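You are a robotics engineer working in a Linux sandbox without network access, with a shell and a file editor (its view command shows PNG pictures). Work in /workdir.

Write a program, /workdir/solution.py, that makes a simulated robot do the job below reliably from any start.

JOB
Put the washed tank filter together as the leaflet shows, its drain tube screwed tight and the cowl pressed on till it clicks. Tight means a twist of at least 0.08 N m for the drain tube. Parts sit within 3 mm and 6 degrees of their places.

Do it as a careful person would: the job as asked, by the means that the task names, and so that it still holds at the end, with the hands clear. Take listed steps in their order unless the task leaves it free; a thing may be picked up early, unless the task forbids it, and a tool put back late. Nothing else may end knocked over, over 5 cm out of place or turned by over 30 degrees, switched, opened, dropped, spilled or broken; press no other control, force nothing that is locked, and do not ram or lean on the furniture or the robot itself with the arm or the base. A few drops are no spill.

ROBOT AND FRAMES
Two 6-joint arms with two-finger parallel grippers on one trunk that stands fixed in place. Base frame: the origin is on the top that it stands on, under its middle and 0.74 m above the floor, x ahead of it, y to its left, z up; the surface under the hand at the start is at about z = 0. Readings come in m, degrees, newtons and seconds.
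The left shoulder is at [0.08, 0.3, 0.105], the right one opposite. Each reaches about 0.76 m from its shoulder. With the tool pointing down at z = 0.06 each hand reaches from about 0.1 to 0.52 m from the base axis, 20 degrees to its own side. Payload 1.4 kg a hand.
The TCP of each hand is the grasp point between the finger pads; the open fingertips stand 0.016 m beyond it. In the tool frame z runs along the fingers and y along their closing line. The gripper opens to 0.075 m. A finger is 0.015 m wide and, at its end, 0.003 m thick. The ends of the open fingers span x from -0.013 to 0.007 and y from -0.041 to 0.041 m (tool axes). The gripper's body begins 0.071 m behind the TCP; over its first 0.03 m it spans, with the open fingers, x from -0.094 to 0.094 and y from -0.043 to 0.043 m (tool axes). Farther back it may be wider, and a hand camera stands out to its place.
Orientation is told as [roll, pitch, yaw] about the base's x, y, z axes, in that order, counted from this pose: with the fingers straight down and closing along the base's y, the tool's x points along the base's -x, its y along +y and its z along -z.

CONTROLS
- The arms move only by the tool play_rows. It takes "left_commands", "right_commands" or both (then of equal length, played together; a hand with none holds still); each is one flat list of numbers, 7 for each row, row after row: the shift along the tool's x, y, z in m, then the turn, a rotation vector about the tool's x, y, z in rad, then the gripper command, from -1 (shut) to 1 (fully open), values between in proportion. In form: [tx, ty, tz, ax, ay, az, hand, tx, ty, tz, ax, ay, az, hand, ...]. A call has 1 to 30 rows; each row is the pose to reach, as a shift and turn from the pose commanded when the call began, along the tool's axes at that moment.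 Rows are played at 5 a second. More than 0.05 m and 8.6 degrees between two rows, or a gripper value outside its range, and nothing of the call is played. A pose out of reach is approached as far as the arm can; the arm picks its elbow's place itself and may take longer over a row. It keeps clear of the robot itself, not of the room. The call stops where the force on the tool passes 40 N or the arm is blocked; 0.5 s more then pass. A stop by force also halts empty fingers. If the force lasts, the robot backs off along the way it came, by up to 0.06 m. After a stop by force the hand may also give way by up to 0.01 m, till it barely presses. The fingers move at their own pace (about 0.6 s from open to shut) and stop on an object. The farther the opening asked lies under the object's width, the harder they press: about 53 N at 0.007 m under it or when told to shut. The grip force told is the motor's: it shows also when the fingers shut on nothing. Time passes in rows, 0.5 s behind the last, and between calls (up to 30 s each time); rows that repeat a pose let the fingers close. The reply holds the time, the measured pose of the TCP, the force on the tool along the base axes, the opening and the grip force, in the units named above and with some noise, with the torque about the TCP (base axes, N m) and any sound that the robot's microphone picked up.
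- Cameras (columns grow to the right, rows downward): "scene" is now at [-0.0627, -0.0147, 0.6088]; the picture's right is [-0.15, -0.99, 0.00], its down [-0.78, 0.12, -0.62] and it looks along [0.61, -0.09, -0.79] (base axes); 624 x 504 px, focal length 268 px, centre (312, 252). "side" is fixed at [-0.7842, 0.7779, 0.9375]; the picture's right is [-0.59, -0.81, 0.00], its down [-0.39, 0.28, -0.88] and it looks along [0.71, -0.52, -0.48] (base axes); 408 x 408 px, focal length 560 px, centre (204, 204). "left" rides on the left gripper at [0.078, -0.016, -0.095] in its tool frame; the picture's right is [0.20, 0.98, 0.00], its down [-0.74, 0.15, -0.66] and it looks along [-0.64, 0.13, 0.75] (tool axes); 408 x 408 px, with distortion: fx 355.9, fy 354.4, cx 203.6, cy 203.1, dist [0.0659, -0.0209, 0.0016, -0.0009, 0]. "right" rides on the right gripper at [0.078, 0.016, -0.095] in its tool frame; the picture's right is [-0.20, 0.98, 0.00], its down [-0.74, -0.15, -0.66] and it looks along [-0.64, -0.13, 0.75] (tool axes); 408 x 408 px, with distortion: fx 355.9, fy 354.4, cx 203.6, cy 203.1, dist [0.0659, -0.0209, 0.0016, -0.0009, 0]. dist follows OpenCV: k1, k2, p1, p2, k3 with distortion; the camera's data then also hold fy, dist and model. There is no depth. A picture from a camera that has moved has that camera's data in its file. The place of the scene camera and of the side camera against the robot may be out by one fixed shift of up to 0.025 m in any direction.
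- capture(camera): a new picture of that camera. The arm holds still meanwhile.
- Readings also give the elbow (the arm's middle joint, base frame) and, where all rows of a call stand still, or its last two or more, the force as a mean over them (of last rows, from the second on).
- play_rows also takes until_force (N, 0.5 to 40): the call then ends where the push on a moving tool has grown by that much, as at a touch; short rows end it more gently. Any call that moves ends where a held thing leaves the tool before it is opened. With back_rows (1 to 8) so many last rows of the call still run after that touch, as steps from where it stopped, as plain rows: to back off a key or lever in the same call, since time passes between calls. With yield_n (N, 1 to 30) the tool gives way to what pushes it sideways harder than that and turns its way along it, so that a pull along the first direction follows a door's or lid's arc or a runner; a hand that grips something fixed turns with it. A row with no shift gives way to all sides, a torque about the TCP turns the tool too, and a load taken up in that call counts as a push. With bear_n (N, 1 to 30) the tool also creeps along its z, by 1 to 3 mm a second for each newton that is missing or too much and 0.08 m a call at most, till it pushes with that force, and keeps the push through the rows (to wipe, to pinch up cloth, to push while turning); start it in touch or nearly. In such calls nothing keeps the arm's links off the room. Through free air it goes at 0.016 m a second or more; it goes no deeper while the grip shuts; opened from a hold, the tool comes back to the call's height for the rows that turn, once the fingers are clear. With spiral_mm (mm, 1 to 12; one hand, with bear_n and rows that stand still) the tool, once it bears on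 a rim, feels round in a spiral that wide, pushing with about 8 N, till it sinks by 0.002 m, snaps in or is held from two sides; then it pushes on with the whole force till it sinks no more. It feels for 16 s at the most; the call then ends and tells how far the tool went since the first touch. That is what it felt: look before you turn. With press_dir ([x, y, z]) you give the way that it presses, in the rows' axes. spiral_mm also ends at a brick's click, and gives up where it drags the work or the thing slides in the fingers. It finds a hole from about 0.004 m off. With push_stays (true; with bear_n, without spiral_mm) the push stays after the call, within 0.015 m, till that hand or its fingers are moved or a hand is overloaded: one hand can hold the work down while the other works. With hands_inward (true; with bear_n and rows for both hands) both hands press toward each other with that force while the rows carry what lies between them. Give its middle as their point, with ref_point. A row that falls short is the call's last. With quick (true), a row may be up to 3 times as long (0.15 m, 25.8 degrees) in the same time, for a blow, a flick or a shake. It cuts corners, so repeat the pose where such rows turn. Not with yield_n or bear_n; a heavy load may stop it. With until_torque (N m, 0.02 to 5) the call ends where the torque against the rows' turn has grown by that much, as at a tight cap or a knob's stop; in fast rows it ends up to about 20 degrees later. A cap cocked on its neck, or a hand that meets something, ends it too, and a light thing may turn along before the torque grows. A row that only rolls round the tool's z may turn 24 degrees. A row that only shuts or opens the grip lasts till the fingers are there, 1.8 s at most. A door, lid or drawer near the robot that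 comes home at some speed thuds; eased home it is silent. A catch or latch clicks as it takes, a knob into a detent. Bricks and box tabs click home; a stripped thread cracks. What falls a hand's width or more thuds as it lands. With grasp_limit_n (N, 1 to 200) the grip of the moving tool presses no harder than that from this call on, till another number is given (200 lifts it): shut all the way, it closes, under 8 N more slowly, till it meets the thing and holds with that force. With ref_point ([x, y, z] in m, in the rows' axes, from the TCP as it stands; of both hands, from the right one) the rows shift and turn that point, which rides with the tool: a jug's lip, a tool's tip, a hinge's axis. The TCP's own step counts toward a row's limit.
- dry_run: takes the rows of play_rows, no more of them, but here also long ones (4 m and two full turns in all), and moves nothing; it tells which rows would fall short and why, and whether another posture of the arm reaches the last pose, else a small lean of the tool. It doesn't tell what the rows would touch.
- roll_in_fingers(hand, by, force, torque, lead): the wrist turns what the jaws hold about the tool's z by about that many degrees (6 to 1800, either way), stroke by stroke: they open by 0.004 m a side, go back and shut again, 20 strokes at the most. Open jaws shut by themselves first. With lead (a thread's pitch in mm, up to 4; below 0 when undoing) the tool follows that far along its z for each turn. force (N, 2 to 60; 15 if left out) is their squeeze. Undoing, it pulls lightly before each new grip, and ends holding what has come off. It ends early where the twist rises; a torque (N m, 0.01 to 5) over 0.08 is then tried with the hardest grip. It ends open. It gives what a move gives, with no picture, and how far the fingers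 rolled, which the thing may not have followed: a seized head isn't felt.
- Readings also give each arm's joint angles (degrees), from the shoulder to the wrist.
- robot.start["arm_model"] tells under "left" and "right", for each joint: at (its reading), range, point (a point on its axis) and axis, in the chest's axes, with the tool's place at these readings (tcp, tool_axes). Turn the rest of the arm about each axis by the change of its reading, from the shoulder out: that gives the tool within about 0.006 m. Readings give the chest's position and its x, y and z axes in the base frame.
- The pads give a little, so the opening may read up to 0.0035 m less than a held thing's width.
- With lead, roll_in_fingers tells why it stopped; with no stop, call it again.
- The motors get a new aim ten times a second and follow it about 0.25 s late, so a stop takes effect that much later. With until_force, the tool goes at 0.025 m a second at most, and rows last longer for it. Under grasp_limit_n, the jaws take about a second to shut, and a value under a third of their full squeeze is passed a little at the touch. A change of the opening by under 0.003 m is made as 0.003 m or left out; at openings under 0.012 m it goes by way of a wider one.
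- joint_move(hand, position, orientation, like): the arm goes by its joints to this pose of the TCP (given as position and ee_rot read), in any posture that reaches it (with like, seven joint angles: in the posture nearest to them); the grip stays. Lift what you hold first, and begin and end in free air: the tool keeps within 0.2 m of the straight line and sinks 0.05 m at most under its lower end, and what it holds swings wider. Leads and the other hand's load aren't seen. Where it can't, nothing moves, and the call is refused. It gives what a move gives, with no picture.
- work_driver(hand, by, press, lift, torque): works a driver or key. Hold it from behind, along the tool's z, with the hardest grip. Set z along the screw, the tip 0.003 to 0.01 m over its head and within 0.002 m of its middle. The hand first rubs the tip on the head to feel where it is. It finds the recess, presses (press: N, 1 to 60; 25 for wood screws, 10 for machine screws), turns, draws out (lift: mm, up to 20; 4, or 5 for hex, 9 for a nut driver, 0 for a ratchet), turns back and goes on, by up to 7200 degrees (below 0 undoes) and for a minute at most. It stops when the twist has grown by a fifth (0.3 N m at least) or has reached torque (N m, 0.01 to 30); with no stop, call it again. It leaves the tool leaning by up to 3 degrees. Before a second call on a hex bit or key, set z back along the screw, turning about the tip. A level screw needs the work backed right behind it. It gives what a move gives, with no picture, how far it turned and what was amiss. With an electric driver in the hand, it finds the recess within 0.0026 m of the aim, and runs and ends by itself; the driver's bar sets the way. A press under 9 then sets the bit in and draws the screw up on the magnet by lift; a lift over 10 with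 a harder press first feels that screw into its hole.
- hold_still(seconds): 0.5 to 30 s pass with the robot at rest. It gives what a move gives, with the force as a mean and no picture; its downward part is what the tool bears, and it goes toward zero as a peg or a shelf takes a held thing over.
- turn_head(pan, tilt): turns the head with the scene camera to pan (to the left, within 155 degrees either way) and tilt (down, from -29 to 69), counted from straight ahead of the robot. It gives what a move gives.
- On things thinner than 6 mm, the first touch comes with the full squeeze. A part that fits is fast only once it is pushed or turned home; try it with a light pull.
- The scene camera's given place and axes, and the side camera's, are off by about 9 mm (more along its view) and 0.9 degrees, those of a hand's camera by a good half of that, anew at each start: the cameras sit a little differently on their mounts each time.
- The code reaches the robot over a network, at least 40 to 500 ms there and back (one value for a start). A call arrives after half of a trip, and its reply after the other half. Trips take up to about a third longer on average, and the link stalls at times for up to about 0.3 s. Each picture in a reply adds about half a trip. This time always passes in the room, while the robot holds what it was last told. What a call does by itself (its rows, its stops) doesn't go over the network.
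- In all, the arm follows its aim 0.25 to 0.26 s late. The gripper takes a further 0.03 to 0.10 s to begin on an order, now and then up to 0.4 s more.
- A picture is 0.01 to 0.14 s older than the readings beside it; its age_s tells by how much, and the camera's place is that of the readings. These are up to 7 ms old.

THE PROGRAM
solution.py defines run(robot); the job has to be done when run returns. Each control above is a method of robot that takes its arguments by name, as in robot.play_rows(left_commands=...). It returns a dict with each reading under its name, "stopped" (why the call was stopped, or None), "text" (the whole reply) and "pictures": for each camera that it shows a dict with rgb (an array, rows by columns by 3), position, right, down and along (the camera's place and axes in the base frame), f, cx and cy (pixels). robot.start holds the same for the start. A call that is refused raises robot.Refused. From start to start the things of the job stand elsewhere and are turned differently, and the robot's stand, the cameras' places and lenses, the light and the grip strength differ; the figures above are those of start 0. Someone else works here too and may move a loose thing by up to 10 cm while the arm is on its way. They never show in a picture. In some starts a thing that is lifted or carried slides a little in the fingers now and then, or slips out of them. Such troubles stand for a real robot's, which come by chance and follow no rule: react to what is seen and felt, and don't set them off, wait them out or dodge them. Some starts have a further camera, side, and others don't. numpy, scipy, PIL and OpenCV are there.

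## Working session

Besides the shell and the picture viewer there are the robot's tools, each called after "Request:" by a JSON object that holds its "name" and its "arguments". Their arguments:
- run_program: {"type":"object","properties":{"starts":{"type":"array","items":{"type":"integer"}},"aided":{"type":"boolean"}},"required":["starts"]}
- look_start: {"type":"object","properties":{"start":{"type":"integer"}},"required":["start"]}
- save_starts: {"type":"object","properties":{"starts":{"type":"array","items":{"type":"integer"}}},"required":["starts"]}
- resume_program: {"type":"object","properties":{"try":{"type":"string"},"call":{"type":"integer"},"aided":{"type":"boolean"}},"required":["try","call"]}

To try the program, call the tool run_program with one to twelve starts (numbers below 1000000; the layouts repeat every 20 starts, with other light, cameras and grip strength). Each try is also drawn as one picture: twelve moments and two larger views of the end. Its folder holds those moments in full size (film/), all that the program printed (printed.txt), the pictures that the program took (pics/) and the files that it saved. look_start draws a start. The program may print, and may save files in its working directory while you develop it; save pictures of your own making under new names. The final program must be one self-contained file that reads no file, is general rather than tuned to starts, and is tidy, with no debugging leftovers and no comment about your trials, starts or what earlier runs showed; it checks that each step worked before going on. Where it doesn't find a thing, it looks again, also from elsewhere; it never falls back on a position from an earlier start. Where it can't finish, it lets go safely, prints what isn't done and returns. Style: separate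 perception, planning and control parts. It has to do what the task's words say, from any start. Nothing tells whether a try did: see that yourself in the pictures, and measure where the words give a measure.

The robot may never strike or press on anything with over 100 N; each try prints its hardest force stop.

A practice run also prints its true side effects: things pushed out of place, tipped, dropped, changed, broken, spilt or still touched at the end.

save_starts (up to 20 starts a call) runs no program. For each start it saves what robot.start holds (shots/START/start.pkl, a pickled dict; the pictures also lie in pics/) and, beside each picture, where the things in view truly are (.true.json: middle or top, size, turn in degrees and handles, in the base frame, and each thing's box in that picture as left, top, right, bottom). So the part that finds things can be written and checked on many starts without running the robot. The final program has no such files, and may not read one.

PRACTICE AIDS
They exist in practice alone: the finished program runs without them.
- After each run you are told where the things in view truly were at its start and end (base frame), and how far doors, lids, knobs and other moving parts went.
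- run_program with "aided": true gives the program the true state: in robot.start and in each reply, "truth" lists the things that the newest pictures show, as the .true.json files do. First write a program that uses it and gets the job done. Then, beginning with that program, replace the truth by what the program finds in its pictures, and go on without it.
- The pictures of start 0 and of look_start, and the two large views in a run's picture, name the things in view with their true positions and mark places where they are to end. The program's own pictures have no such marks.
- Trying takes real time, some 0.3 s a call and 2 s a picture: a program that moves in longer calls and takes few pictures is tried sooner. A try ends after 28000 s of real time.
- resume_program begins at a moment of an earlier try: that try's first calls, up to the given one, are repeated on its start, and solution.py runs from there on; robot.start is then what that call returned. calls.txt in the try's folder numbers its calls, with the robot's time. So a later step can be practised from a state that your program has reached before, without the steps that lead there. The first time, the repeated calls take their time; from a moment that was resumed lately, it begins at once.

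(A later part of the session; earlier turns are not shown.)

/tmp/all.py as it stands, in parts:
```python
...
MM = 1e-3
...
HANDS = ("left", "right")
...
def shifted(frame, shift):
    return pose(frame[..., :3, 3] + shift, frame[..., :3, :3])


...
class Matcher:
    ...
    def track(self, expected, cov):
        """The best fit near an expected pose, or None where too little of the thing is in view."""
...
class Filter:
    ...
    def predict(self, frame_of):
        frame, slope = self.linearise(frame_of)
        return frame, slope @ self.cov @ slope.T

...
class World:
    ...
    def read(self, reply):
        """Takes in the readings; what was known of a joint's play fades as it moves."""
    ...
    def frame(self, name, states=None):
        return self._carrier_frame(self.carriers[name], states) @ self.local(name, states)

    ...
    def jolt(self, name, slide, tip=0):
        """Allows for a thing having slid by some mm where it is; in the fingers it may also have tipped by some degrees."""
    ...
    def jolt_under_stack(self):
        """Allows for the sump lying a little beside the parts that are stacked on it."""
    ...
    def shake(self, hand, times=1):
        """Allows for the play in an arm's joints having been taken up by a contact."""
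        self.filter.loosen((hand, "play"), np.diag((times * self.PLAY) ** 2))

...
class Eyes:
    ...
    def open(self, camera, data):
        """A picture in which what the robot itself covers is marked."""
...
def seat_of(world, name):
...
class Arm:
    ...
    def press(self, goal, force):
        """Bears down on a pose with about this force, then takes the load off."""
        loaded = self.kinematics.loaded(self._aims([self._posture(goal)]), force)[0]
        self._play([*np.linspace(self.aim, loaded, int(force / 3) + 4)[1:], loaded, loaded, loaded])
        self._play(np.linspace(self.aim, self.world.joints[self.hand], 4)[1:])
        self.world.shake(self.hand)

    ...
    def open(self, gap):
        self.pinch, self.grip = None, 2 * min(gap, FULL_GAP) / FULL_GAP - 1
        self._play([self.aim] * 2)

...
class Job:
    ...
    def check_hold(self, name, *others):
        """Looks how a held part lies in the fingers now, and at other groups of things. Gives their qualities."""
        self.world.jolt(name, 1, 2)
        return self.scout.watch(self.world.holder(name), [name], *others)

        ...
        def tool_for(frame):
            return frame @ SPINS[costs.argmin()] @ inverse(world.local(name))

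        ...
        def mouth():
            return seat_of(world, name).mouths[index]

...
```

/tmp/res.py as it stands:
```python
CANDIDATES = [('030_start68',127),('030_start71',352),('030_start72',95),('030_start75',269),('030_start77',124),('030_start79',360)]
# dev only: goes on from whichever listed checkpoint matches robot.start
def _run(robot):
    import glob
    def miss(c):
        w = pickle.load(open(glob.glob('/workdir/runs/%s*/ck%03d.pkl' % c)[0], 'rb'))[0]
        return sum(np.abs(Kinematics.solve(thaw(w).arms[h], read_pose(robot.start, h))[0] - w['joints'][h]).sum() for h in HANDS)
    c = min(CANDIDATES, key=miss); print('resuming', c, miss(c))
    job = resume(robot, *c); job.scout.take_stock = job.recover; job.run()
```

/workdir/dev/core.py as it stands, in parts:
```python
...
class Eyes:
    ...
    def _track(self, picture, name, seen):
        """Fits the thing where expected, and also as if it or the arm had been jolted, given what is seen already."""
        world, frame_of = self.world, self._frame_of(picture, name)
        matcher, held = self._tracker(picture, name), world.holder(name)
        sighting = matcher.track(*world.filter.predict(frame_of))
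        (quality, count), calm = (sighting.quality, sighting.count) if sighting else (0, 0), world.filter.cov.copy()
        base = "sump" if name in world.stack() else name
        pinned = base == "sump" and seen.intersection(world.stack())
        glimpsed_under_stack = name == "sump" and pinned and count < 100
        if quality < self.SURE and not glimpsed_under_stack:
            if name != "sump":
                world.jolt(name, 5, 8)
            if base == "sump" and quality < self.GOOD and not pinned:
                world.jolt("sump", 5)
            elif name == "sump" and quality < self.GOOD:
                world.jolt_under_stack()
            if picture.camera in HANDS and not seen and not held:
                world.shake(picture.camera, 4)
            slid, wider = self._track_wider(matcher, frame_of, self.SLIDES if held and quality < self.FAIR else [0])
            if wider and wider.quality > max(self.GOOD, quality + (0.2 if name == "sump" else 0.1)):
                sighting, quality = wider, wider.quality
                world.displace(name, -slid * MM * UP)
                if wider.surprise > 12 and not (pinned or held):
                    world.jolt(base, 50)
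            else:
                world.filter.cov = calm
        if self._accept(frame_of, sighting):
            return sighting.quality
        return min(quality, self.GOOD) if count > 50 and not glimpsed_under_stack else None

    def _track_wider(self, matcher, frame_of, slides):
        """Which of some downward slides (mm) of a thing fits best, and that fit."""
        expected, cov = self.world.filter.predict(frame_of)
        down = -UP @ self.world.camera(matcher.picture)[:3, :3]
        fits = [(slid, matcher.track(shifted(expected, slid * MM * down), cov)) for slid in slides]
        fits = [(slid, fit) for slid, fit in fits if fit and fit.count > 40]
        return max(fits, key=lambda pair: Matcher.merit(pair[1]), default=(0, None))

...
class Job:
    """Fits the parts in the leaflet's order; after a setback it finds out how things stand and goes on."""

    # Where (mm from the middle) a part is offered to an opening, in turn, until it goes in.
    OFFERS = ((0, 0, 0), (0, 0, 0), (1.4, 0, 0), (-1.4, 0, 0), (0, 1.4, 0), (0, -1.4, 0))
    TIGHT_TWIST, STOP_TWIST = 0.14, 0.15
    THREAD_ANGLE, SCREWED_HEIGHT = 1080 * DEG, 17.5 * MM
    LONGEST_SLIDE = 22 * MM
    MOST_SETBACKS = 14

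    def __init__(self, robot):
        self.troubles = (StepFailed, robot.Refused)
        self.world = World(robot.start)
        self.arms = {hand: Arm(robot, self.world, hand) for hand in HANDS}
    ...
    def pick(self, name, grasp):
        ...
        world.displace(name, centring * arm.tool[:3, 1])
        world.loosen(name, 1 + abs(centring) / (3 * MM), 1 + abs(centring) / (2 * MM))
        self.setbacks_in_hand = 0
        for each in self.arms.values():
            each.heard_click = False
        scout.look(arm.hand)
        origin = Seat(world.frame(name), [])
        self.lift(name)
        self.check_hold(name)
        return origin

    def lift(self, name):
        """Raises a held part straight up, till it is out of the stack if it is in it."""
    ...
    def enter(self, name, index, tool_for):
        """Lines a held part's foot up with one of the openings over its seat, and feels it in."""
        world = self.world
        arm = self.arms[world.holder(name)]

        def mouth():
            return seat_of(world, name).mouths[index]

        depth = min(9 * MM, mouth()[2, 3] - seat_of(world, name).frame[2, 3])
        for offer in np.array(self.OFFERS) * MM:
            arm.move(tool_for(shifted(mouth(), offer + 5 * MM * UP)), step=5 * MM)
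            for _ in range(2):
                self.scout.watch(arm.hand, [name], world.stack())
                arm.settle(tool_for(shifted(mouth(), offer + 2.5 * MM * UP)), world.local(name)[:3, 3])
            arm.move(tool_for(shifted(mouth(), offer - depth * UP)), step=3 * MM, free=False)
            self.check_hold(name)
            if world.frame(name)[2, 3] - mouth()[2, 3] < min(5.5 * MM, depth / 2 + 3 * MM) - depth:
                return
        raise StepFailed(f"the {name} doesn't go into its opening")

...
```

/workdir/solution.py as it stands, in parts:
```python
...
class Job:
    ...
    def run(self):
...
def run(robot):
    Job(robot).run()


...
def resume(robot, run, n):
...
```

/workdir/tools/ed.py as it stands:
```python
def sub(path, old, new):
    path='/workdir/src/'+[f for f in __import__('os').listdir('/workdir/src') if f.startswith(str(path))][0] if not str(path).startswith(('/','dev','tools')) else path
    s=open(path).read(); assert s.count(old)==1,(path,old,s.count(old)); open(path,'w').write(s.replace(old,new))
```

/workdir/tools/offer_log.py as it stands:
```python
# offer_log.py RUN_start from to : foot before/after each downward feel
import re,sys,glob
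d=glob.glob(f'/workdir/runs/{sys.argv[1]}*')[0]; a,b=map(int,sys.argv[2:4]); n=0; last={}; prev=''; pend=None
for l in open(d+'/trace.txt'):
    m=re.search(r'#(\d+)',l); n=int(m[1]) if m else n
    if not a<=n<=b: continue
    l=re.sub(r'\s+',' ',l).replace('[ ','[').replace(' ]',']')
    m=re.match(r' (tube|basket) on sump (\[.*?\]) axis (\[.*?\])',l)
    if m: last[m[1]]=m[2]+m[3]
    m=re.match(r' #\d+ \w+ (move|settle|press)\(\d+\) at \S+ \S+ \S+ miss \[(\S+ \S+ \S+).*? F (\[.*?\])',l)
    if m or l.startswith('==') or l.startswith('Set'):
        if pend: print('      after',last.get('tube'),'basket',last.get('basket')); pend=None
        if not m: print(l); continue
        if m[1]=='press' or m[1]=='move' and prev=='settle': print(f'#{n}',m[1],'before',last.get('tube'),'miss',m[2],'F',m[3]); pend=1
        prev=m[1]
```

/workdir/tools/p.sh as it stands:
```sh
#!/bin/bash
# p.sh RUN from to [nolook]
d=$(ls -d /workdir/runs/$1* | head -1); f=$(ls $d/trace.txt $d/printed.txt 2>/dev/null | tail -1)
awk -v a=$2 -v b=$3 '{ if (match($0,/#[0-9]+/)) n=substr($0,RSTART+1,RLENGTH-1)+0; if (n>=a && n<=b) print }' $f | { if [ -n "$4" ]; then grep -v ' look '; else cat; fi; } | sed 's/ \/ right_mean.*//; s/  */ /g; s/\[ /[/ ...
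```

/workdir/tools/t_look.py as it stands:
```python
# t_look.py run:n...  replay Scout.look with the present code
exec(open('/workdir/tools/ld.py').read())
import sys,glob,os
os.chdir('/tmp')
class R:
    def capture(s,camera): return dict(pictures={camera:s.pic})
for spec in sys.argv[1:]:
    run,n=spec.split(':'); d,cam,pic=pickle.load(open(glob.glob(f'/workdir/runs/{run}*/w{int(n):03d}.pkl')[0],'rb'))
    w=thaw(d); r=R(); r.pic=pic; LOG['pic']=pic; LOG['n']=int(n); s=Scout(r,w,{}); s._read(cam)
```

```bash
cd /workdir && for r in 181 199 152; do echo "--- $r"; a=$(grep -m1 -n '== #.* put tube' runs/041_start$r/trace.txt | sed 's/.*#\([0-9]*\) .*/\1/'); b=$(grep -m1 '== #.* screw_tube' runs/041_start$r/trace.txt | sed 's/.*#\([0-9]*\) .*/\1/'); python tools/offer_log.py 041_start$r $a $b | cut -c1-150; done; W=170 tools/p.sh 041_start199 212 262 | grep -v 'mesh on'
```

```text
--- 181
== #179 put tube (500s) 
Setback: the part slipped out of the fingers 
== #180 recover (502s) 
== #187 locate tube (508s) 
== #193 fit tube (546s) 
#204 move before [63.68 -272.74 19.23][-0.41 0.91 0.06] miss 1.16 -0.05 -0.48 F [1.6, 1.2, -0.5]
      after [64.42 -272.18 54.15][-0.41 0.91 0.05] basket [-0.72 0.28 51.83][0.28 -0.05]
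== #205 put tube (574s) 
#212 press before [79.64 -467.32 33.51][0. 1. 0.] miss 0.23 -1.35 -0.8 F [-1.6, 0.6, -0.1]
      after [79.66 -469.65 9.62][0. 1. 0.03] basket [-0.72 0.28 51.83][0.28 -0.05]
#228 move before [82.61 -471.96 9.5][-0.04 1. 0.06] miss 1.22 1.39 -1.67 F [1.4, 0.9, -0.5]
      after [81.23 -470.35 40.63][-0.02 1. 0.08] basket [-0.72 0.28 51.83][0.28 -0.05]
== #229 put tube (601s) 
== #233 enter tube (607s) 
#249 move before [-0.35 0.6 58.52][0.08 -0.09] miss 1.1 5.07 11.96 F [-0.4, -2.5, -0.5]
      after [1.85 10.45 58.29][-0.69 -2.46] basket [-0.72 0.28 51.83][0.28 -0.05]
#268 move before [-1.01 1.81 58.48][-0.06 -0.3] miss 1.94 5.01 12.2 F [0.5, 4.5, 3.2]
      after [2.12 10.05 58.44][-0.41 -2.38] basket [-0.72 0.28 51.83][0.28 -0.05]
#279 move before [0.72 0.68 58.47][-0.03 -0.08] miss 1.64 -0.69 -3.48 F [0.4, 0.3, -2.0]
      after [-1.62 -1.26 38.36][-0.11 1.31] basket [-0.71 0.31 51.83][0.38 -0.2]
== #280 enter tube (684s) 
Setback: something holds the right hand back 
== #285 recover (693s) 
== #291 fit tube (705s) 
== #291 put tube (705s) 
== #295 enter tube (713s) 
#300 move before [-0.71 -1.03 56.66][0.08 0.07] miss 1.03 0.74 0.22 F [0.1, 2.5, -1.4]
      after [-0.11 -2.5 44.86][-0.1 0.29] basket [-0.27 -1.15 51.66][0.77 0.22]
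== #301 enter tube (721s) 
#308 move before [-0.05 0.05 30.91][-0.14 -0.12] miss 0.21 0.55 1.74 F [0.1, 0.8, 2.5]
      after [0.91 0.56 22.51][-0.15 -0.04] basket [-0.46 -1.19 51.67][0.99 0.28]
#312 press before [0.91 0.56 22.51][-0.15 -0.04] miss 1.31 0.42 -0.55 F [0.0, -0.4, -3.1]
      after [0.82 -0.67 19.71][0.55 0.19] basket [-0.42 -1.16 51.65][0.95 0.25]
== #316 screw_tube (743s) 
--- 199
== #180 put tube (403s) 
#187 press before [-215.5 -34.01 31.98][0.71 -0.71 0.01] miss -1.3 0.18 0.33 F [-0.4, 0.4, -0.8]
      after [-215.47 -36.66 10.09][0.7 -0.71 0.05] basket None
#208 move before [-217.59 -30.08 10.22][0.69 -0.72 0.05] miss 2.23 0.49 -0.61 F [3.7, 4.0, 0.7]
      after [-215.37 -29.73 44.12][0.69 -0.72 0.06] basket [-0.06 0.6 51.43][-0.01 0.1]
== #209 put tube (439s) 
== #217 enter tube (451s) 
#228 move before [-1.77 1.99 56.09][-0.02 0.1] miss -0.73 0.78 0.6 F [0.1, -0.8, -2.7]
      after [-1.7 1.17 45.7][0.03 0.07] basket [-1.29 1.51 52.04][-0.01 0.36]
== #230 enter tube (467s) 
#243 move before [-2.11 -1.6 29.87][-0.04 0.24] miss -0.17 0.7 6.21 F [0.6, 0.5, -0.3]
      after [-0.68 1.2 26.51][-0.03 -0.23] basket [-1.94 0.03 51.93][-0.61 0.22]
#256 move before [-0.97 -0.69 30.26][0.11 0.15] miss 0.25 0.29 6.12 F [1.0, 1.5, 2.2]
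      after [-0.6 1.39 26.93][-0.06 -0.23] basket [-0.92 0.05 52.22][-1.09 0.09]
#270 move before [0.62 -0.35 28.59][0.3 -0.07] miss -0.66 2.06 7.18 F [1.3, 2.7, -0.3]
      after [1.07 3.45 27.78][-0.38 -0.92] basket [-0.48 2.62 54.29][2.56 1.98]
#281 move before [-1.16 0.01 30.14][0.21 -0.02] miss 0.82 0.13 4.7 F [-1.8, -0.2, -2.7]
      after [-0.2 0.72 25.][-0.3 -0.21] basket [0.57 -0.14 52.18][-0.6 -0.11]
#286 press before [-0.2 0.72 25.][-0.3 -0.21] miss -1.77 0.46 0.04 F [-1.1, -2.1, -3.1]
      after [-0.66 -0.25 20.58][-0.24 0.27] basket [0.73 -0.1 52.1][-0.63 -0.15]
== #292 screw_tube (562s) 
--- 152
== #165 put tube (415s) 
#172 press before [-146.35 37.86 28.14][0. -1. 0.06] miss 1.31 0.97 -0.88 F [-1.6, 0.9, -1.1]
      after [-144.13 40.55 8.78][-0.01 -1. 0.06] basket None
#189 move before [-142.24 44.49 14.72][-0. -1. 0.04] miss 0.76 -1.75 -1.96 F [0.8, -2.2, -0.9]
      after [-140.09 40.36 44.82][-0.01 -1. 0.06] basket None
== #190 put tube (446s) 
== #197 enter tube (460s) 
#203 move before [-2.4 0.69 57.76][0.31 0.11] miss 0.84 0.37 -1.01 F [-3.3, 0.1, -3.8]
      after [-2.49 0.92 44.17][0.1 -0.12] basket [-2.34 1.04 52.03][0.58 -0.04]
== #205 enter tube (474s) 
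#213 move before [0.18 -0.63 31.19][-0.1 -0.1] miss 1.11 -1.39 3.84 F [-0.5, 0.7, 3.8]
      after [0.16 -0.06 24.38][0.57 -0.4] basket [-0.8 0.76 52.06][0.06 -0.26]
#218 press before [0.16 -0.06 24.38][0.57 -0.4] miss 0.13 0.07 -0.13 F [-4.3, 3.2, -0.8]
      after [0.18 0.06 20.37][-0.31 -0.14] basket [-0.68 0.73 52.03][0. -0.25]
== #224 screw_tube (509s) 
 #212 look scene corr None: basket q0.77 n94 s0 | board q0.96 n98 s0 | sump q0.44 n141 s0 | mesh!(0.50) q0.62 n49 s0 | cowl q0.84 n46 s0
 #213 look right corr [0. 0. 0.]: tube q0.82 n122 s0
 tube on sump [-0.49 0.33 125.59] axis [0.23 0.21] in hand [96. -0.18 65.8] axis [-0.87 0. -0.5]
 #215 left travel(2) at [156.39 163.3 179.82] miss [0.28 0.63 0.24 0.19 0.21 0.02] F [1.5, 0.0, 0.6] Tz -0.02 gap 35.7 0.0
 #216 look left corr [0.91 -1.74 -2.47]: basket!(0.67) q0.79 n134 s2 | board q0.92 n74 s2 | sump q0.41 n158 s1 | tube q0.67 n87 s11 | mesh q0.58 n49 s2 | cowl q0.54 n18 s
 basket on sump [-0.7 1.27 51.54] axis [-0.73 0.33] 
 tube on sump [-3.1 3.41 127.62] axis [0.52 0.42] in hand [96.63 -0.04 64.89] axis [-0.87 0. -0.49]
 #217 look right corr [0.04 0.08 0.01]: tube q0.80 n123 s1
 tube on sump [-3.06 3.39 127.61] axis [0.46 0.38] in hand [96.6 -0.03 64.96] axis [-0.87 0. -0.49]
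== #217 enter tube (451s)
 #218 right move(1) at [338.37 114.61 176.66] miss [1.85 -0.33 0.78 -0.23 0.06 -0.32] F [-1.4, -4.1, -1.0] Tz 0.01 gap 29.0 34.3
 #219 look left corr [0.05 -0.08 0.12]: basket q0.80 n116 s0 | board q0.92 n74 s1 | sump q0.44 n157 s0 | tube q0.73 n54 s2 | mesh q0.60 n49 s0 | cowl q0.61 n18 s0
 basket on sump [-0.87 1.31 51.6] axis [-0.79 0.32] 
 tube on sump [0.01 0.12 58.68] axis [0.18 0.43] in hand [96.59 -0.03 64.98] axis [-0.87 0. -0.49]
 #220 look right corr [-1.71 0.4 -0.41]: basket q0.82 n58 s7 | tube q0.79 n123 s0
 basket on sump [-0.94 1.42 51.63] axis [-0.71 0.13] 
 tube on sump [-1.57 0.35 58.32] axis [0.15 0.48] in hand [96.29 -0.09 65.34] axis [-0.87 0. -0.49]
 #223 right settle(3) at [336.59 115.29 172.52] miss [0.42 0.11 -0.89 -0.06 0. 0.01] F [-1.7, -3.3, -1.6] Tz 0.0 gap 29.0 34.6
 #224 look left corr [0.05 -0.08 0.11]: basket q0.78 n118 s1 | board q0.92 n74 s1 | sump q0.41 n157 s0 | tube q0.74 n53 s1 | mesh q0.60 n54 s0 | cowl q0.62 n18 s0
 basket on sump [-1.06 1.4 51.65] axis [-0.73 0.19] 
 tube on sump [-0.7 1.79 56.3] axis [-0.01 0.06] in hand [96.31 -0.08 65.32] axis [-0.87 0. -0.49]
 #225 look right corr [-1.01 0.45 -0.21]: basket q0.85 n81 s7 | tube q0.78 n122 s0
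 basket on sump [-1.22 1.47 51.7] axis [-0.67 0.08] 
 tube on sump [-1.77 1.99 56.09] axis [-0.02 0.1] in hand [96.24 -0.09 65.42] axis [-0.87 0. -0.49]
 #227 right settle(2) at [335.78 115.39 173.05] miss [-0.2 -0.03 -0.45 -0.08 0.01 -0.03] F [1.0, 0.3, -0.6] Tz 0.03 gap 29.0 34.2
 #228 right move(1) at [335.25 116.2 162.59] miss [-0.73 0.78 0.6 -0.02 0.03 0.05] F [0.1, -0.8, -2.7] Tz 0.07 gap 29.0 34.3
 #229 look left corr [0.07 -0.12 0.02]: basket q0.81 n116 s1 | board q0.91 n74 s1 | sump q0.40 n157 s0 | mesh q0.66 n57 s1 | tube q0.72 n42 s0 | cowl q0.71 n18 s0
 basket on sump [-1.24 1.44 51.69] axis [-0.69 0.11] 
 tube on sump [-2.28 1.84 46.02] axis [-0. -0.03] in hand [96.39 -0.06 65.24] axis [-0.87 0. -0.5]
 #230 look right corr [0.66 -0.48 -0.26]: basket!(0.59) q0.80 n190 s0 | tube q0.74 n117 s0
 basket on sump [-1.29 1.51 52.04] axis [-0.01 0.36] 
 tube on sump [-1.7 1.17 45.7] axis [0.03 0.07] in hand [96.52 0.14 65.12] axis [-0.87 -0. -0.49]
== #230 enter tube (467s)
 #231 right move(1) at [337.22 114.61 150.05] miss [-0.17 0.31 0.65 0.07 -0.03 -0.04] F [-2.3, -3.0, -2.7] Tz 0.05 gap 29.0 34.6
 #232 look left corr [0.11 0.05 0.06]: basket q0.81 n116 s2 | board q0.90 n69 s1 | sump q0.37 n157 s0 | mesh q0.65 n52 s0 | tube q0.65 n40 s0 | cowl q0.74 n18 s0
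 basket on sump [-1.55 1.82 51.84] axis [-0.48 0.43] 
 tube on sump [-0.16 1.03 34.1] axis [-0.41 0.04] in hand [96.49 0.14 65.14] axis [-0.87 -0. -0.49]
 #233 look right corr [0.13 -0.21 -0.34]: basket q0.56 n239 s3 | tube q0.71 n103 s0 | mesh q0.69 n68 s1
 basket on sump [-0.84 1.78 51.69] axis [-0.61 0.31] 
 tube on sump [0.1 0.98 33.8] axis [-0.4 0.02] in hand [96.31 0.13 65.36] axis [-0.87 -0. -0.49]
 #237 right settle(4) at [336.54 114.5 146.16] miss [-0.66 0.28 -0.68 -0.21 -0.11 0.09] F [-0.3, -0.6, -1.5] Tz 0.04 gap 29.0 34.0
 #238 look left corr [0.02 -0.04 -0.01]: basket q0.70 n116 s4 | sump!(0.39) q0.60 n157 s1 | board q0.89 n68 s1 | mesh q0.65 n56 s0 | tube q0.72 n34 s0 | cowl q0.78 n18 s0
 basket on sump [-1.83 -0.16 51.78] axis [-0.61 0.32] 
 tube on sump [-1.36 -1.83 29.92] axis [-0.11 0.25] in hand [96.28 0.12 65.39] axis [-0.87 -0. -0.49]
 #239 look right corr [-0.64 0.14 -0.05]: basket q0.56 n241 s2 | tube q0.67 n98 s0 | mesh!(0.50) q0.87 n58 s3
 basket on sump [-1.83 -0.15 51.81] axis [-0.64 0.29] 
 tube on sump [-2.11 -1.6 29.87] axis [-0.04 0.24] in hand [96.27 0.14 65.39] axis [-0.87 -0. -0.49]
 #242 right settle(3) at [337.46 115.97 146.5] miss [-0.35 0.26 -0.32 0.01 -0. -0.03] F [-0.2, -0.8, -1.5] Tz 0.03 gap 29.0 34.5
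 #243 right move(1) at [337.63 116.41 143.03] miss [-0.17 0.7 6.21 0.54 -0.3 0.27] F [0.6, 0.5, -0.3] Tz 0.02 gap 29.0 34.5
 #244 look left corr [-0. -0.06 -0.02]: basket q0.70 n117 s3 | sump q0.58 n157 s0 | board q0.88 n67 s1 | mesh q0.68 n58 s1 | tube q0.71 n32 s0 | cowl q0.81 n17 s0
 basket on sump [-1.92 0.03 51.9] axis [-0.63 0.24] 
 tube on sump [-0.54 0.6 26.84] axis [0.06 0.08] in hand [97.05 0.03 63.98] axis [-0.88 0. -0.48]
 #245 look right corr [-0.47 -0.07 -0.45]: basket q0.62 n244 s1 | tube q0.70 n94 s2 | mesh q0.79 n63 s3
 basket on sump [-1.94 0.03 51.93] axis [-0.61 0.22] 
 tube on sump [-0.68 1.2 26.51] axis [-0.03 -0.23] in hand [96.47 0.14 64.76] axis [-0.87 -0. -0.49]
 #246 right move(1) at [337.51 114.93 148.14] miss [-0.34 -0.71 -0.99 -0.16 0.04 0.07] F [1.6, 1.9, -1.4] Tz 0.01 gap 29.0 34.8
 #247 look left corr [0.07 0.1 -0.06]: basket q0.71 n116 s5 | sump q0.58 n158 s0 | board q0.90 n68 s1 | mesh q0.69 n59 s0 | tube q0.62 n36 s0 | cowl q0.74 n19 s0
 basket on sump [-2.1 -0.04 52.02] axis [-0.61 0.23] 
 tube on sump [-0.67 -1.13 31.85] axis [0.07 0.23] in hand [96.5 0.14 64.72] axis [-0.87 -0. -0.49]
 #248 look right corr [-1.14 1.15 -0.13]: basket!(0.42) q0.56 n242 s0 | tube q0.67 n101 s0 | mesh q0.82 n55 s5
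 basket on sump [-0.85 -0.39 51.99] axis [-1.35 0.15] 
 tube on sump [-0.35 -0.83 31.7] axis [-0.7 0.67] in hand [96.54 0.18 64.73] axis [-0.87 -0. -0.49]
 #252 right settle(4) at [337.54 115.34 146.14] miss [-0.36 -0.22 -0.54 -0.12 0.05 -0.09] F [0.5, 0.9, -0.2] Tz -0.01 gap 29.0 34.3
 #253 look left corr [0.01 -0.09 -0.]: basket q0.68 n116 s2 | sump q0.58 n158 s0 | board q0.90 n68 s1 | mesh q0.72 n59 s0 | tube q0.65 n34 s2 | cowl q0.80 n19 s0
 basket on sump [-0.78 -0.01 52.11] axis [-1.13 0.12] 
 tube on sump [-0.25 -0.88 30.29] axis [0.17 0.15] in hand [96.71 0.21 64.47] axis [-0.87 -0. -0.49]
 #254 look right corr [-0.84 0.23 -0.03]: basket q0.62 n244 s2 | tube q0.64 n99 s0 | mesh q0.80 n58 s3
 basket on sump [-0.79 0.01 52.17] axis [-1.15 0.09] 
 tube on sump [-0.97 -0.69 30.26] axis [0.11 0.15] in hand [96.68 0.23 64.53] axis [-0.87 -0. -0.49]
 #255 right settle(1) at [338.43 115.32 145.99] miss [0.45 -0.29 -0.7 -0.04 0.13 -0.11] F [-0.8, -0.5, -1.0] Tz -0.03 gap 29.0 34.9
 #256 right move(1) at [338.23 115.9 142.81] miss [0.25 0.29 6.12 0.47 -0.23 0.01] F [1.0, 1.5, 2.2] Tz -0.03 gap 29.0 34.3
 #257 look left corr [-0. -0.05 -0.]: basket q0.69 n116 s0 | sump q0.56 n157 s0 | board q0.89 n67 s1 | mesh q0.73 n59 s0 | tube q0.69 n35 s0 | cowl q0.85 n15 s0
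 basket on sump [-0.9 0.04 52.19] axis [-1.08 0.11] 
 tube on sump [0.36 0.92 26.91] axis [-0.02 -0.12] in hand [96.91 0.17 63.99] axis [-0.88 -0. -0.48]
 #258 look right corr [-0.89 0.54 0.04]: basket q0.54 n245 s5 | tube q0.69 n93 s1 | mesh q0.76 n63 s3
 basket on sump [-0.92 0.05 52.22] axis [-1.09 0.09] 
 tube on sump [-0.6 1.39 26.93] axis [-0.06 -0.23] in hand [96.99 0.19 63.87] axis [-0.88 -0. -0.48]
 #259 right move(1) at [339.14 115.15 147.12] miss [-0.27 -0.46 -1.98 -0.16 0.27 0.06] F [0.5, 0.5, 0.6] Tz 0.05 gap 29.0 34.0
 #260 look left corr [-0.02 0.23 -0.2]: basket!(0.63) q0.73 n116 s0 | sump q0.57 n155 s1 | board q0.89 n68 s1 | mesh q0.69 n59 s0 | tube q0.63 n33 s1 | cowl q0.86 n19 s1
 basket on sump [-1.16 -0.66 52.21] axis [-0.36 -0.09] 
 tube on sump [0.4 -1.22 30.92] axis [0.37 0.27] in hand [97.16 0.22 63.61] axis [-0.88 -0. -0.48]
 #261 look right corr [-0.16 -0.16 -0.17]: basket q0.59 n246 s2 | tube q0.71 n97 s0 | mesh q0.77 n44 s1
 basket on sump [-0.96 -0.72 52.21] axis [-0.75 -0.04] 
 tube on sump [0.18 -1.19 30.74] axis [0.45 0.26] in hand [97.11 0.23 63.7] axis [-0.88 -0. -0.48]
```

```bash
cd /workdir && W=170 tools/p.sh 041_start181 214 300 | grep -v 'mesh on' | head -130
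```

```text
 #214 right open(1) at [260.66 -261.68 19.86] F [-1.1, 0.1, 0.6] Tz -0.04 gap 35.7 0.1
 #215 right move(1) at [265.13 -267.01 74.75] miss [0.57 0.57 0.35 0.39 -0.17 0.08] F [1.7, -1.0, 0.3] Tz 0.06 gap 35.7 0.1
 #216 look right corr [1.2 0.05 0.3]: tube q0.77 n86 s11
 #217 look scene corr None: basket q0.87 n146 s0 | board q0.96 n177 s0 | sump q0.62 n191 s0 | tube q0.64 n106 s2 | mesh q0.51 n74 s0 | cowl q0.88 n64 s0
GRASP tube lying right cost 2.4 tilt 60 h 106 q [53. 18. 118. 62. 22. -31.] home 0.6s
 #218 right open(1) at [267.57 -268.38 75.75] F [-1.5, 0.1, -0.4] Tz 0.05 gap 46.8 0.0
 #220 right travel(2) at [248.54 -155.66 75.94] miss [-0.4 -1.54 1.41 -0.11 0.05 -0.4] F [-0.1, 0.8, -1.9] Tz 0.03 gap 46.8 0.2
 #221 look right corr [-0.76 0.72 -1.81]: board q0.96 n50 s2 | tube q0.49 n107 s2
 #222 right move(1) at [254.77 -170.97 38.03] miss [-0.5 1.32 -0.1 -0.11 0.19 0.6] F [-1.3, -4.0, -0.4] Tz 0.05 gap 46.8 0.0
 #223 look right corr [0.59 -1.39 -0.4]: tube q0.46 n142 s3 | board q0.92 n31 s4
 #224 right move(1) at [257.24 -178.87 24.46] miss [-0.08 -0.24 -0.66 -0. 0.14 0.21] F [0.3, -1.6, -0.9] Tz -0.02 gap 46.8 0.1
 #224 right settle(0) at [257.24 -178.87 24.46] miss [-0.08 -0.24 -0.66 -0. 0.14 0.21] F [0.3, -1.6, -0.9] Tz -0.02 gap 46.8 0.1
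 #225 look right corr [-0.16 0.15 -0.09]: tube q0.53 n156 s2 | board q0.89 n24 s1
 #226 right grasp(1) at [257.18 -178.22 24.37] F [1.0, -0.3, -0.2] Tz -0.01 gap 29.0 31.3
 #227 look right corr [-0.06 -0.05 0.06]: tube q0.53 n115 s5
 tube on sump [82.61 -471.96 9.5] axis [-0.04 1. 0.06] in hand [95.27 -4.47 64.55] axis [-0.87 0.04 -0.5]
 #228 right move(1) at [258.35 -176.89 57.76] miss [1.22 1.39 -1.67 0.51 -0.05 0.21] F [1.4, 0.9, -0.5] Tz 0.02 gap 29.0 31.5
 #229 look right corr [-0.1 0.13 -0.04]: tube q0.75 n117 s5 | board q0.94 n26 s1
 tube on sump [81.23 -470.35 40.63] axis [-0.02 1. 0.08] in hand [95.1 -1.38 65.13] axis [-0.86 0.01 -0.51]
== #229 put tube (601s)
 #231 right travel(2) at [177.73 170.46 237.96] miss [-0.06 -1.73 -1.78 -0.58 -0.01 0.03] F [-0.2, -1.0, -0.1] Tz 0.03 gap 29.0 31.3
 #232 look scene corr None: board q0.96 n126 s0 | basket q0.85 n108 s0 | sump q0.59 n181 s0 | mesh q0.54 n74 s0 | cowl q0.88 n64 s0
 #233 look right corr [0. 0. -0.]: tube q0.71 n117 s1
 tube on sump [-1.85 -4.79 122.8] axis [0.65 1.61] in hand [96.48 -0.72 63.12] axis [-0.87 0.01 -0.49]
== #233 enter tube (607s)
 #234 right move(1) at [177.84 173.75 173.97] miss [0.22 1.51 -0.79 -0.24 0.05 0.08] F [-2.0, -0.7, -3.5] Tz -0.06 gap 28.9 31.3
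 #235 look right corr [-0. 0. 0.]: tube q0.73 n117 s1
 tube on sump [-0.33 1.45 58.96] axis [-0.09 0.17] in hand [96.35 -0.87 63.32] axis [-0.87 0.01 -0.49]
 #239 right settle(4) at [178.2 172.42 173.53] miss [0.53 0.24 1.26 0.11 0.11 -0.01] F [-0.1, 1.5, 1.7] Tz -0.03 gap 28.9 31.4
 #240 look right corr [0. 0. -0.]: tube q0.72 n117 s1
 tube on sump [-0.35 0.6 58.52] axis [0.08 -0.09] in hand [96.41 -0.88 63.26] axis [-0.87 0.01 -0.49]
 #248 right settle(8) at [178. 172.15 173.51] miss [0.27 -0.08 1.23 -0.06 -0.02 -0.2] F [-1.2, -2.9, -2.2] Tz -0.04 gap 28.9 31.6
 #249 right move(1) at [178.83 177.29 172.74] miss [1.1 5.07 11.96 2.18 -0.6 0.04] F [-0.4, -2.5, -0.5] Tz -0.01 gap 28.9 31.5
 #250 look right corr [-0. 0. 0.]: tube q0.74 n117 s0
 tube on sump [1.85 10.45 58.29] axis [-0.69 -2.46] in hand [95.9 -0.83 63.93] axis [-0.87 0.01 -0.49]
 #251 right move(1) at [178.7 172.06 173.89] miss [1.02 0.04 -0.82 0.14 -0.04 -0.34] F [0.6, 4.7, 2.1] Tz -0.03 gap 28.9 31.3
 #252 look right corr [0. -0. -0.]: tube q0.71 n117 s0
 tube on sump [0.59 0.8 58.99] axis [-0.09 -0.26] in hand [95.75 -0.82 64.16] axis [-0.87 0.01 -0.5]
 #260 right settle(8) at [177.22 172.96 173.39] miss [-0.47 0.99 1.17 0.26 -0.08 0.12] F [-0.6, -1.6, -0.2] Tz 0.05 gap 28.9 31.1
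 #261 look right corr [0. -0. 0.]: tube q0.71 n117 s0
 tube on sump [-1.01 1.81 58.48] axis [-0.06 -0.3] in hand [95.73 -0.76 64.21] axis [-0.87 0.01 -0.5]
 #267 right settle(6) at [178.49 171.85 173.6] miss [0.8 -0.13 1.38 0.15 0.14 -0.3] F [1.0, 6.5, 2.4] Tz -0.08 gap 28.9 30.8
 #268 right move(1) at [179.63 176.99 172.92] miss [1.94 5.01 12.2 2.36 -0.54 -0.03] F [0.5, 4.5, 3.2] Tz 0.05 gap 28.9 31.5
 #269 look right corr [0. -0. -0.]: tube q0.73 n117 s0
 tube on sump [2.12 10.05 58.44] axis [-0.41 -2.38] in hand [95.72 -0.48 64.21] axis [-0.87 0.01 -0.5]
 #270 right move(1) at [177.98 171.55 173.31] miss [-1.13 -0.38 -1.4 -0.31 0.05 0.1] F [-0.4, -0.6, 3.6] Tz 0.06 gap 28.9 31.2
 #271 look right corr [0. -0. -0.]: tube q0.72 n117 s0
 tube on sump [-0.5 -0.79 58.33] axis [0.06 0.32] in hand [95.72 -0.47 64.19] axis [-0.87 0.01 -0.5]
 #272 right settle(1) at [179. 172.23 173.4] miss [-0.11 0.31 1.19 0.07 -0.03 -0.01] F [-0.7, 0.6, 0.0] Tz -0.01 gap 28.9 30.6
 #273 look right corr [0. -0. -0.]: tube q0.72 n117 s0
 tube on sump [0.72 0.68 58.47] axis [-0.03 -0.08] in hand [95.72 -0.47 64.21] axis [-0.87 0.01 -0.5]
 #278 right settle(5) at [179.78 171.8 173.02] miss [0.68 -0.13 0.81 0.33 0.08 -0.16] F [-0.5, -0.5, 0.4] Tz -0.05 gap 28.9 31.4
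 #279 right move(1) at [180.75 171.25 157.23] miss [1.64 -0.69 -3.48 -0.39 -0.54 -0.14] F [0.4, 0.3, -2.0] Tz -0.03 gap 28.9 31.1
 #280 look right corr [-4.21 2. -3.66]: basket q0.82 n194 s13 | tube q0.71 n113 s0
 basket on sump [-0.71 0.31 51.83] axis [0.38 -0.2] 
 tube on sump [-1.62 -1.26 38.36] axis [-0.11 1.31] in hand [96.49 -0.33 63.24] axis [-0.87 0.01 -0.49]
== #280 enter tube (684s)
 #281 right move(1) at [179.18 170.79 145.8] miss [0.86 -1.04 -2.27 -0.15 0.16 -0.11] F [0.0, 2.6, -1.4] Tz -0.01 gap 28.9 30.9
 #282 look right corr [-1.14 0.37 0.08]: basket!(0.59) q0.71 n233 s0 | tube q0.71 n101 s0
 basket on sump [-0.58 0.28 51.99] axis [0.85 0.04] 
 tube on sump [-0.79 -1.39 30.74] axis [0.21 0.27] in hand [96.75 -0.33 62.88] axis [-0.87 0.01 -0.49]
Setback: something holds the right hand back
== #285 recover (693s)
 #286 right move(1) at [177.44 167.39 234.13] miss [0.21 -2.98 -6.02 -1.55 0.12 -0.1] F [-0.3, -2.6, -3.4] Tz 0.04 gap 28.9 31.3
 #288 right travel(2) at [254.08 -337.52 190.56] miss [-1.55 4.07 0.56 0.51 -0.08 0.2] F [-1.6, 0.6, -2.3] Tz 0.0 gap 28.9 31.0
 #289 look scene corr None: basket q0.88 n145 s1 | board q0.96 n177 s0 | sump q0.60 n191 s0 | mesh!(0.50) q0.65 n64 s1 | cowl q0.89 n64 s0
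 #290 left travel(1) at [152.09 191.55 154.25] miss [-1.35 0.76 0.27 0.26 0.09 -0.29] F [1.7, -1.7, 1.7] Tz 0.02 gap 74.2 0.1
 #291 look left corr [0.05 0.48 -0.14]: basket q0.84 n216 s0 | sump q0.61 n211 s0 | board q0.88 n79 s0 | mesh q0.58 n79 s2
 basket on sump [-0.3 -1.13 51.74] axis [0.77 0.15] 
 tube on sump [13.63 -504.48 92.68] axis [32.93 -7.01] in hand [96.75 -0.33 62.87] axis [-0.87 0.01 -0.49]
== #291 fit tube (705s)
== #291 put tube (705s)
 #292 left travel(1) at [255.96 341.6 188.9] miss [0.33 0.02 -1.1 -0.09 -0.3 0.11] F [0.0, 0.6, -0.3] Tz 0.0 gap 74.2 0.0
 #293 right travel(1) at [181.99 167.58 235.95] miss [3.21 -3.46 -3.88 -0.65 -0.14 -0.21] F [0.0, 2.8, 1.9] Tz -0.05 gap 28.9 31.0
 #294 look scene corr None: board q0.97 n121 s0 | basket q0.88 n109 s0 | sump q0.54 n187 s0 | cowl q0.87 n64 s0 | mesh q0.64 n61 s0
 #295 look right corr [0. -0. -0.]: tube q0.72 n119 s0
 tube on sump [3.39 -6.18 120.68] axis [0.11 0.72] in hand [97.11 0.02 62.43] axis [-0.88 0. -0.48]
== #295 enter tube (713s)
 #296 right move(1) at [177.77 172.97 175.69] miss [-0.39 1.79 0.79 -0.23 -0.22 -0.17] F [-0.1, 0.6, -0.7] Tz 0.01 gap 28.9 30.7
 #297 look right corr [0. -0. 0.]: tube q0.75 n118 s0
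 tube on sump [-0.1 0.47 60.55] axis [-0.26 0.12] in hand [96.94 0.03 62.66] axis [-0.87 0. -0.48]
 #298 right settle(1) at [177.91 171.35 171.81] miss [-0.24 0.23 -0.57 -0.1 0.09 0.22] F [-0.3, 0.9, 0.1] Tz -0.01 gap 28.9 31.1
 #299 look right corr [0. -0. 0.]: tube q0.72 n118 s0
 tube on sump [-0.71 -1.03 56.66] axis [0.08 0.07] in hand [96.91 0.02 62.7] axis [-0.87 0. -0.49]
 #299 right settle(0) at [177.91 171.35 171.81] miss [-0.25 0.22 -0.56 -0.07 0.08 0.22] F [-0.3, 0.9, 0.1] Tz -0.01 gap 28.9 31.1
 #300 right move(1) at [179.19 171.87 161.09] miss [1.03 0.74 0.22 0.08 -0.08 -0.16] F [0.1, 2.5, -1.4] Tz -0.07 gap 28.9 31.4
```

```bash
cd /workdir && cp -r src /tmp/src_041 && python - <<'EOF'
exec(open('/workdir/tools/ed.py').read())
sub(3,'''            if base == "sump" and quality < self.GOOD and not pinned:
                world.jolt("sump", 5)
            elif name == "sump" and quality < self.GOOD:
                world.jolt_under_stack()
            if picture.camera in HANDS and not seen and not held:
                world.shake(picture.camera, 4)
''','''            if picture.camera in HANDS and not seen and not held:
                world.shake(picture.camera, 4)
            if base == "sump" and quality < self.GOOD and not self._is_there(matcher, frame_of):
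                if not pinned:
                    world.jolt("sump", 5)
                elif name == "sump":
                    world.jolt_under_stack()
''')
sub(3,'''    def _track_wider(self''','''    def _is_there(self, matcher, frame_of):
        """Whether a thing shows clearly within what is in doubt so far."""
        sighting = matcher.track(*self.world.filter.predict(frame_of))
        return sighting is not None and sighting.quality > self.CLEAR and sighting.surprise < 8

    def _track_wider(self''')
sub(6,'''        """Lines a held part's foot up with one of the openings over its seat, and feels it in."""''',
'''        """Lines a held part's foot up with one of the openings over its seat, and feels it in.

        Where it stalls, a light straight push may still slide it down the opening's chamfer.
        """''')
sub(6,'''        depth = min(9 * MM, mouth()[2, 3] - seat_of(world, name).frame[2, 3])
''','''        def is_in():
            self.check_hold(name)
            return world.frame(name)[2, 3] - mouth()[2, 3] < min(5.5 * MM, depth / 2 + 3 * MM) - depth

        depth = min(9 * MM, mouth()[2, 3] - seat_of(world, name).frame[2, 3])
''')
sub(6,'''            self.check_hold(name)
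            if world.frame(name)[2, 3] - mouth()[2, 3] < min(5.5 * MM, depth / 2 + 3 * MM) - depth:
                return
''','''            if is_in():
                return
            arm.press(tool_for(shifted(mouth(), offer)), self.COAXING_PUSH)
            if is_in():
                return
''')
sub(6,'''    TIGHT_TWIST, STOP_TWIST''','''    COAXING_PUSH = 6
    TIGHT_TWIST, STOP_TWIST''')
EOF
./build.sh dev && python tools/t_look.py 041_start193:197 | cut -c1-200; sed -n '/^def resume/,$p' dev/hooks.py; ls runs/041_start199/ck* runs/041_start193/ck* | xargs -n1 basename | tr '\n' ' '; cat build.sh; ls dev
```

```text
  #197 look left corr [ 0.22  0.05 -0.34]: basket!(0.33) q0.74 n109 s1 | board q0.90 n90 s3 | sump q0.46 n163 s0 | mesh!(0.67) q0.77 n56 s0 | tube q0.54 n50 s0
       basket on sump [ 1.29  1.17 52.72] axis [ 1.51 -0.02] 
       mesh on sump [-1.42  1.03 22.76] axis [ 1.62 -0.01] 
       tube on sump [ 2.05  2.15 28.1 ] axis [-0.46 -0.77] in hand [113.84  -0.26  10.33] axis [-1.    0.   -0.01]
def resume(robot, run, n):
    import glob
    w, arms, rest, oriented = pickle.load(open(glob.glob('/workdir/runs/%s*/ck%03d.pkl' % (run, n))[0], 'rb'))
    job = Job.__new__(Job); spy = Spy(robot); job.world = thaw(w); vars(job).update(rest); LOG['n'] = n; LOG['job'] = job
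    job.troubles = (StepFailed, robot.Refused); LOG['calls'] = [None] * n
    if 'left_position' in robot.start: job.world.read(robot.start)
    job.arms = {h: Arm(spy, job.world, h) for h in HANDS}
    for h in HANDS: vars(job.arms[h]).update(arms[h])
    job.scout = Scout(spy, job.world, job.arms); job.scout.oriented = oriented; job.scout.take_stock = lambda: None
    f0 = sorted(glob.glob('/workdir/runs/%s*/v*_scene.jpg' % run))[0]; job.scout.first_overview = Picture('scene', pickle.load(open(f0[:-14] + 'w' + f0[-13:-10] + '.pkl', 'rb'))[2])
    return job


_run = run


def run(robot):
    import contextlib
    try:
        with open('trace.txt', 'w', buffering=1) as f, contextlib.redirect_stdout(f):
            try: _run(robot)
            finally: print('== end #%d looks %d  %.0fs' % (LOG['n'], LOG['looks'], time.time() - LOG['t0']))
    finally:
        n = 0
        for line in open('trace.txt'):
            m = re.search(r'#(\d+)', line); n = m[1] if m else n
            if re.match(r'Setback|Giving|Not done|The tank|== end|.*nip ->', line): print('#%s' % n, line.strip())
        w = LOG['job'].world
        print(' '.join('%s %s' % (k, np.round(w.local(k)[:3, 3] * 1e3, 1).tolist()) for k in w.carried('sump')))
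        pickle.dump({k: v for k, v in LOG.items() if k in ('calls', 'plays')}, open('log.pkl', 'wb'))
ck004.pkl ck023.pkl ck040.pkl ck075.pkl ck087.pkl ck107.pkl ck122.pkl ck142.pkl ck159.pkl ck238.pkl ck247.pkl ck288.pkl ck297.pkl ck319.pkl ck332.pkl ck344.pkl ck397.pkl ck482.pkl ck498.pkl ck004.pkl ck022.pkl ck040.pkl ck073.pkl ck087.pkl ck109.pkl ck132.pkl ck146.pkl ck168.pkl ck180.pkl ck209.pkl ck292.pkl ck370.pkl ck386.pkl #!/bin/bash
# ./build.sh            -> final solution.py ; ./build.sh dev [extra.py] -> with dev hooks
cd /workdir
cat src/[0-9]_*.py > dev/core.py
if [ "$1" = dev ]; then cat dev/core.py dev/hooks.py $2 > solution.py; elif [ "$1" = final ]; then cp dev/core.py solution.py; fi
bench.pkl
cal5.pkl
core.py
drop.py
e1.py
e2.py
e3.py
hooks.py
lib0.py
res.py
sump.pkl
vis0.py
vis1.py
world0.pkl
world1.pkl
world10.pkl
world11.pkl
world12.pkl
world13.pkl
world14.pkl
world15.pkl
world16.pkl
world17.pkl
world18.pkl
world19.pkl
world2.pkl
world3.pkl
world4.pkl
world5.pkl
world6.pkl
world7.pkl
world8.pkl
world9.pkl
x1.py
x2.py
x20.py
x3.py
x4.py
x5.py
x6.py
xlib.py
```

```bash
cd /workdir; cat dev/res.py; grep -n '== #' runs/041_start193/trace.txt | sed -n 8,16p; cat > /tmp/r.py <<'EOF'


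def _run(robot):
    resume(robot, '041_start193', 159).run()
EOF
./build.sh dev /tmp/r.py; tail -5 solution.py
```

```text
# dev only: goes on from whichever listed checkpoint matches robot.start
def _run(robot):
    import glob
    def miss(c):
        w = pickle.load(open(glob.glob('/workdir/runs/%s*/ck%03d.pkl' % c)[0], 'rb'))[0]
        return sum(np.abs(Kinematics.solve(thaw(w).arms[h], read_pose(robot.start, h))[0] - w['joints'][h]).sum() for h in HANDS)
    c = min(CANDIDATES, key=miss); print('resuming', c, miss(c))
    job = resume(robot, *c); job.scout.take_stock = job.recover; job.run()
143:== #107 fit basket  (287s)
160:== #122 put basket  (305s)
166:== #126 enter basket  (313s)
192:== #142 fit tube  (338s)
218:== #159 put tube  (365s)
230:== #167 enter tube  (382s)
253:== #181 enter tube  (404s)
345:== #238 recover   (497s)
358:== #247 fit tube  (516s)
        pickle.dump({k: v for k, v in LOG.items() if k in ('calls', 'plays')}, open('log.pkl', 'wb'))


def _run(robot):
    resume(robot, '041_start193', 159).run()
```

Request:
{"name": "resume_program", "arguments": {"try": "runs/041_start193", "call": 159}}

```text
start 193: the simulator could not run this start; take another
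```

```bash
cd /workdir && ls runs | tail -3; sed -i "s/'041_start193', 159/'041_start199', 209/" /tmp/r.py && ./build.sh dev /tmp/r.py && tail -2 solution.py; df -h /workdir /tmp | cat; du -sh runs; free -m
```

```text
041_start189
041_start193
041_start199
def _run(robot):
    resume(robot, '041_start199', 209).run()
Filesystem      Size  Used Avail Use% Mounted on
/dev/vda        252G   17G   65G  21% /
/dev/vda        252G   17G   65G  21% /
15G	runs
               total        used        free      shared  buff/cache   available
Mem:            3984         445        3445          13         389        3539
Swap:              0           0           0
```

Request:
{"name": "resume_program", "arguments": {"try": "runs/041_start199", "call": 209}}

```text
start 199: the program ran to its end; ended at 841 s after 331 calls; force stops 0; side effects: none; picture: runs/043_start199/film.png
truly, at the start (base frame, m): 
truly, at the end (base frame, m): 
#307 Setback: the mesh is not where it was
#502 == #502 nip -> 0.49
#540 The tank filter is together.
#540 == end #540 looks 116  884s
basket [-1.1, 0.5, 53.1] cowl [-0.7, -0.6, 141.5] mesh [0.9, 1.8, 24.2] tube [-0.5, 0.3, 15.4]
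```

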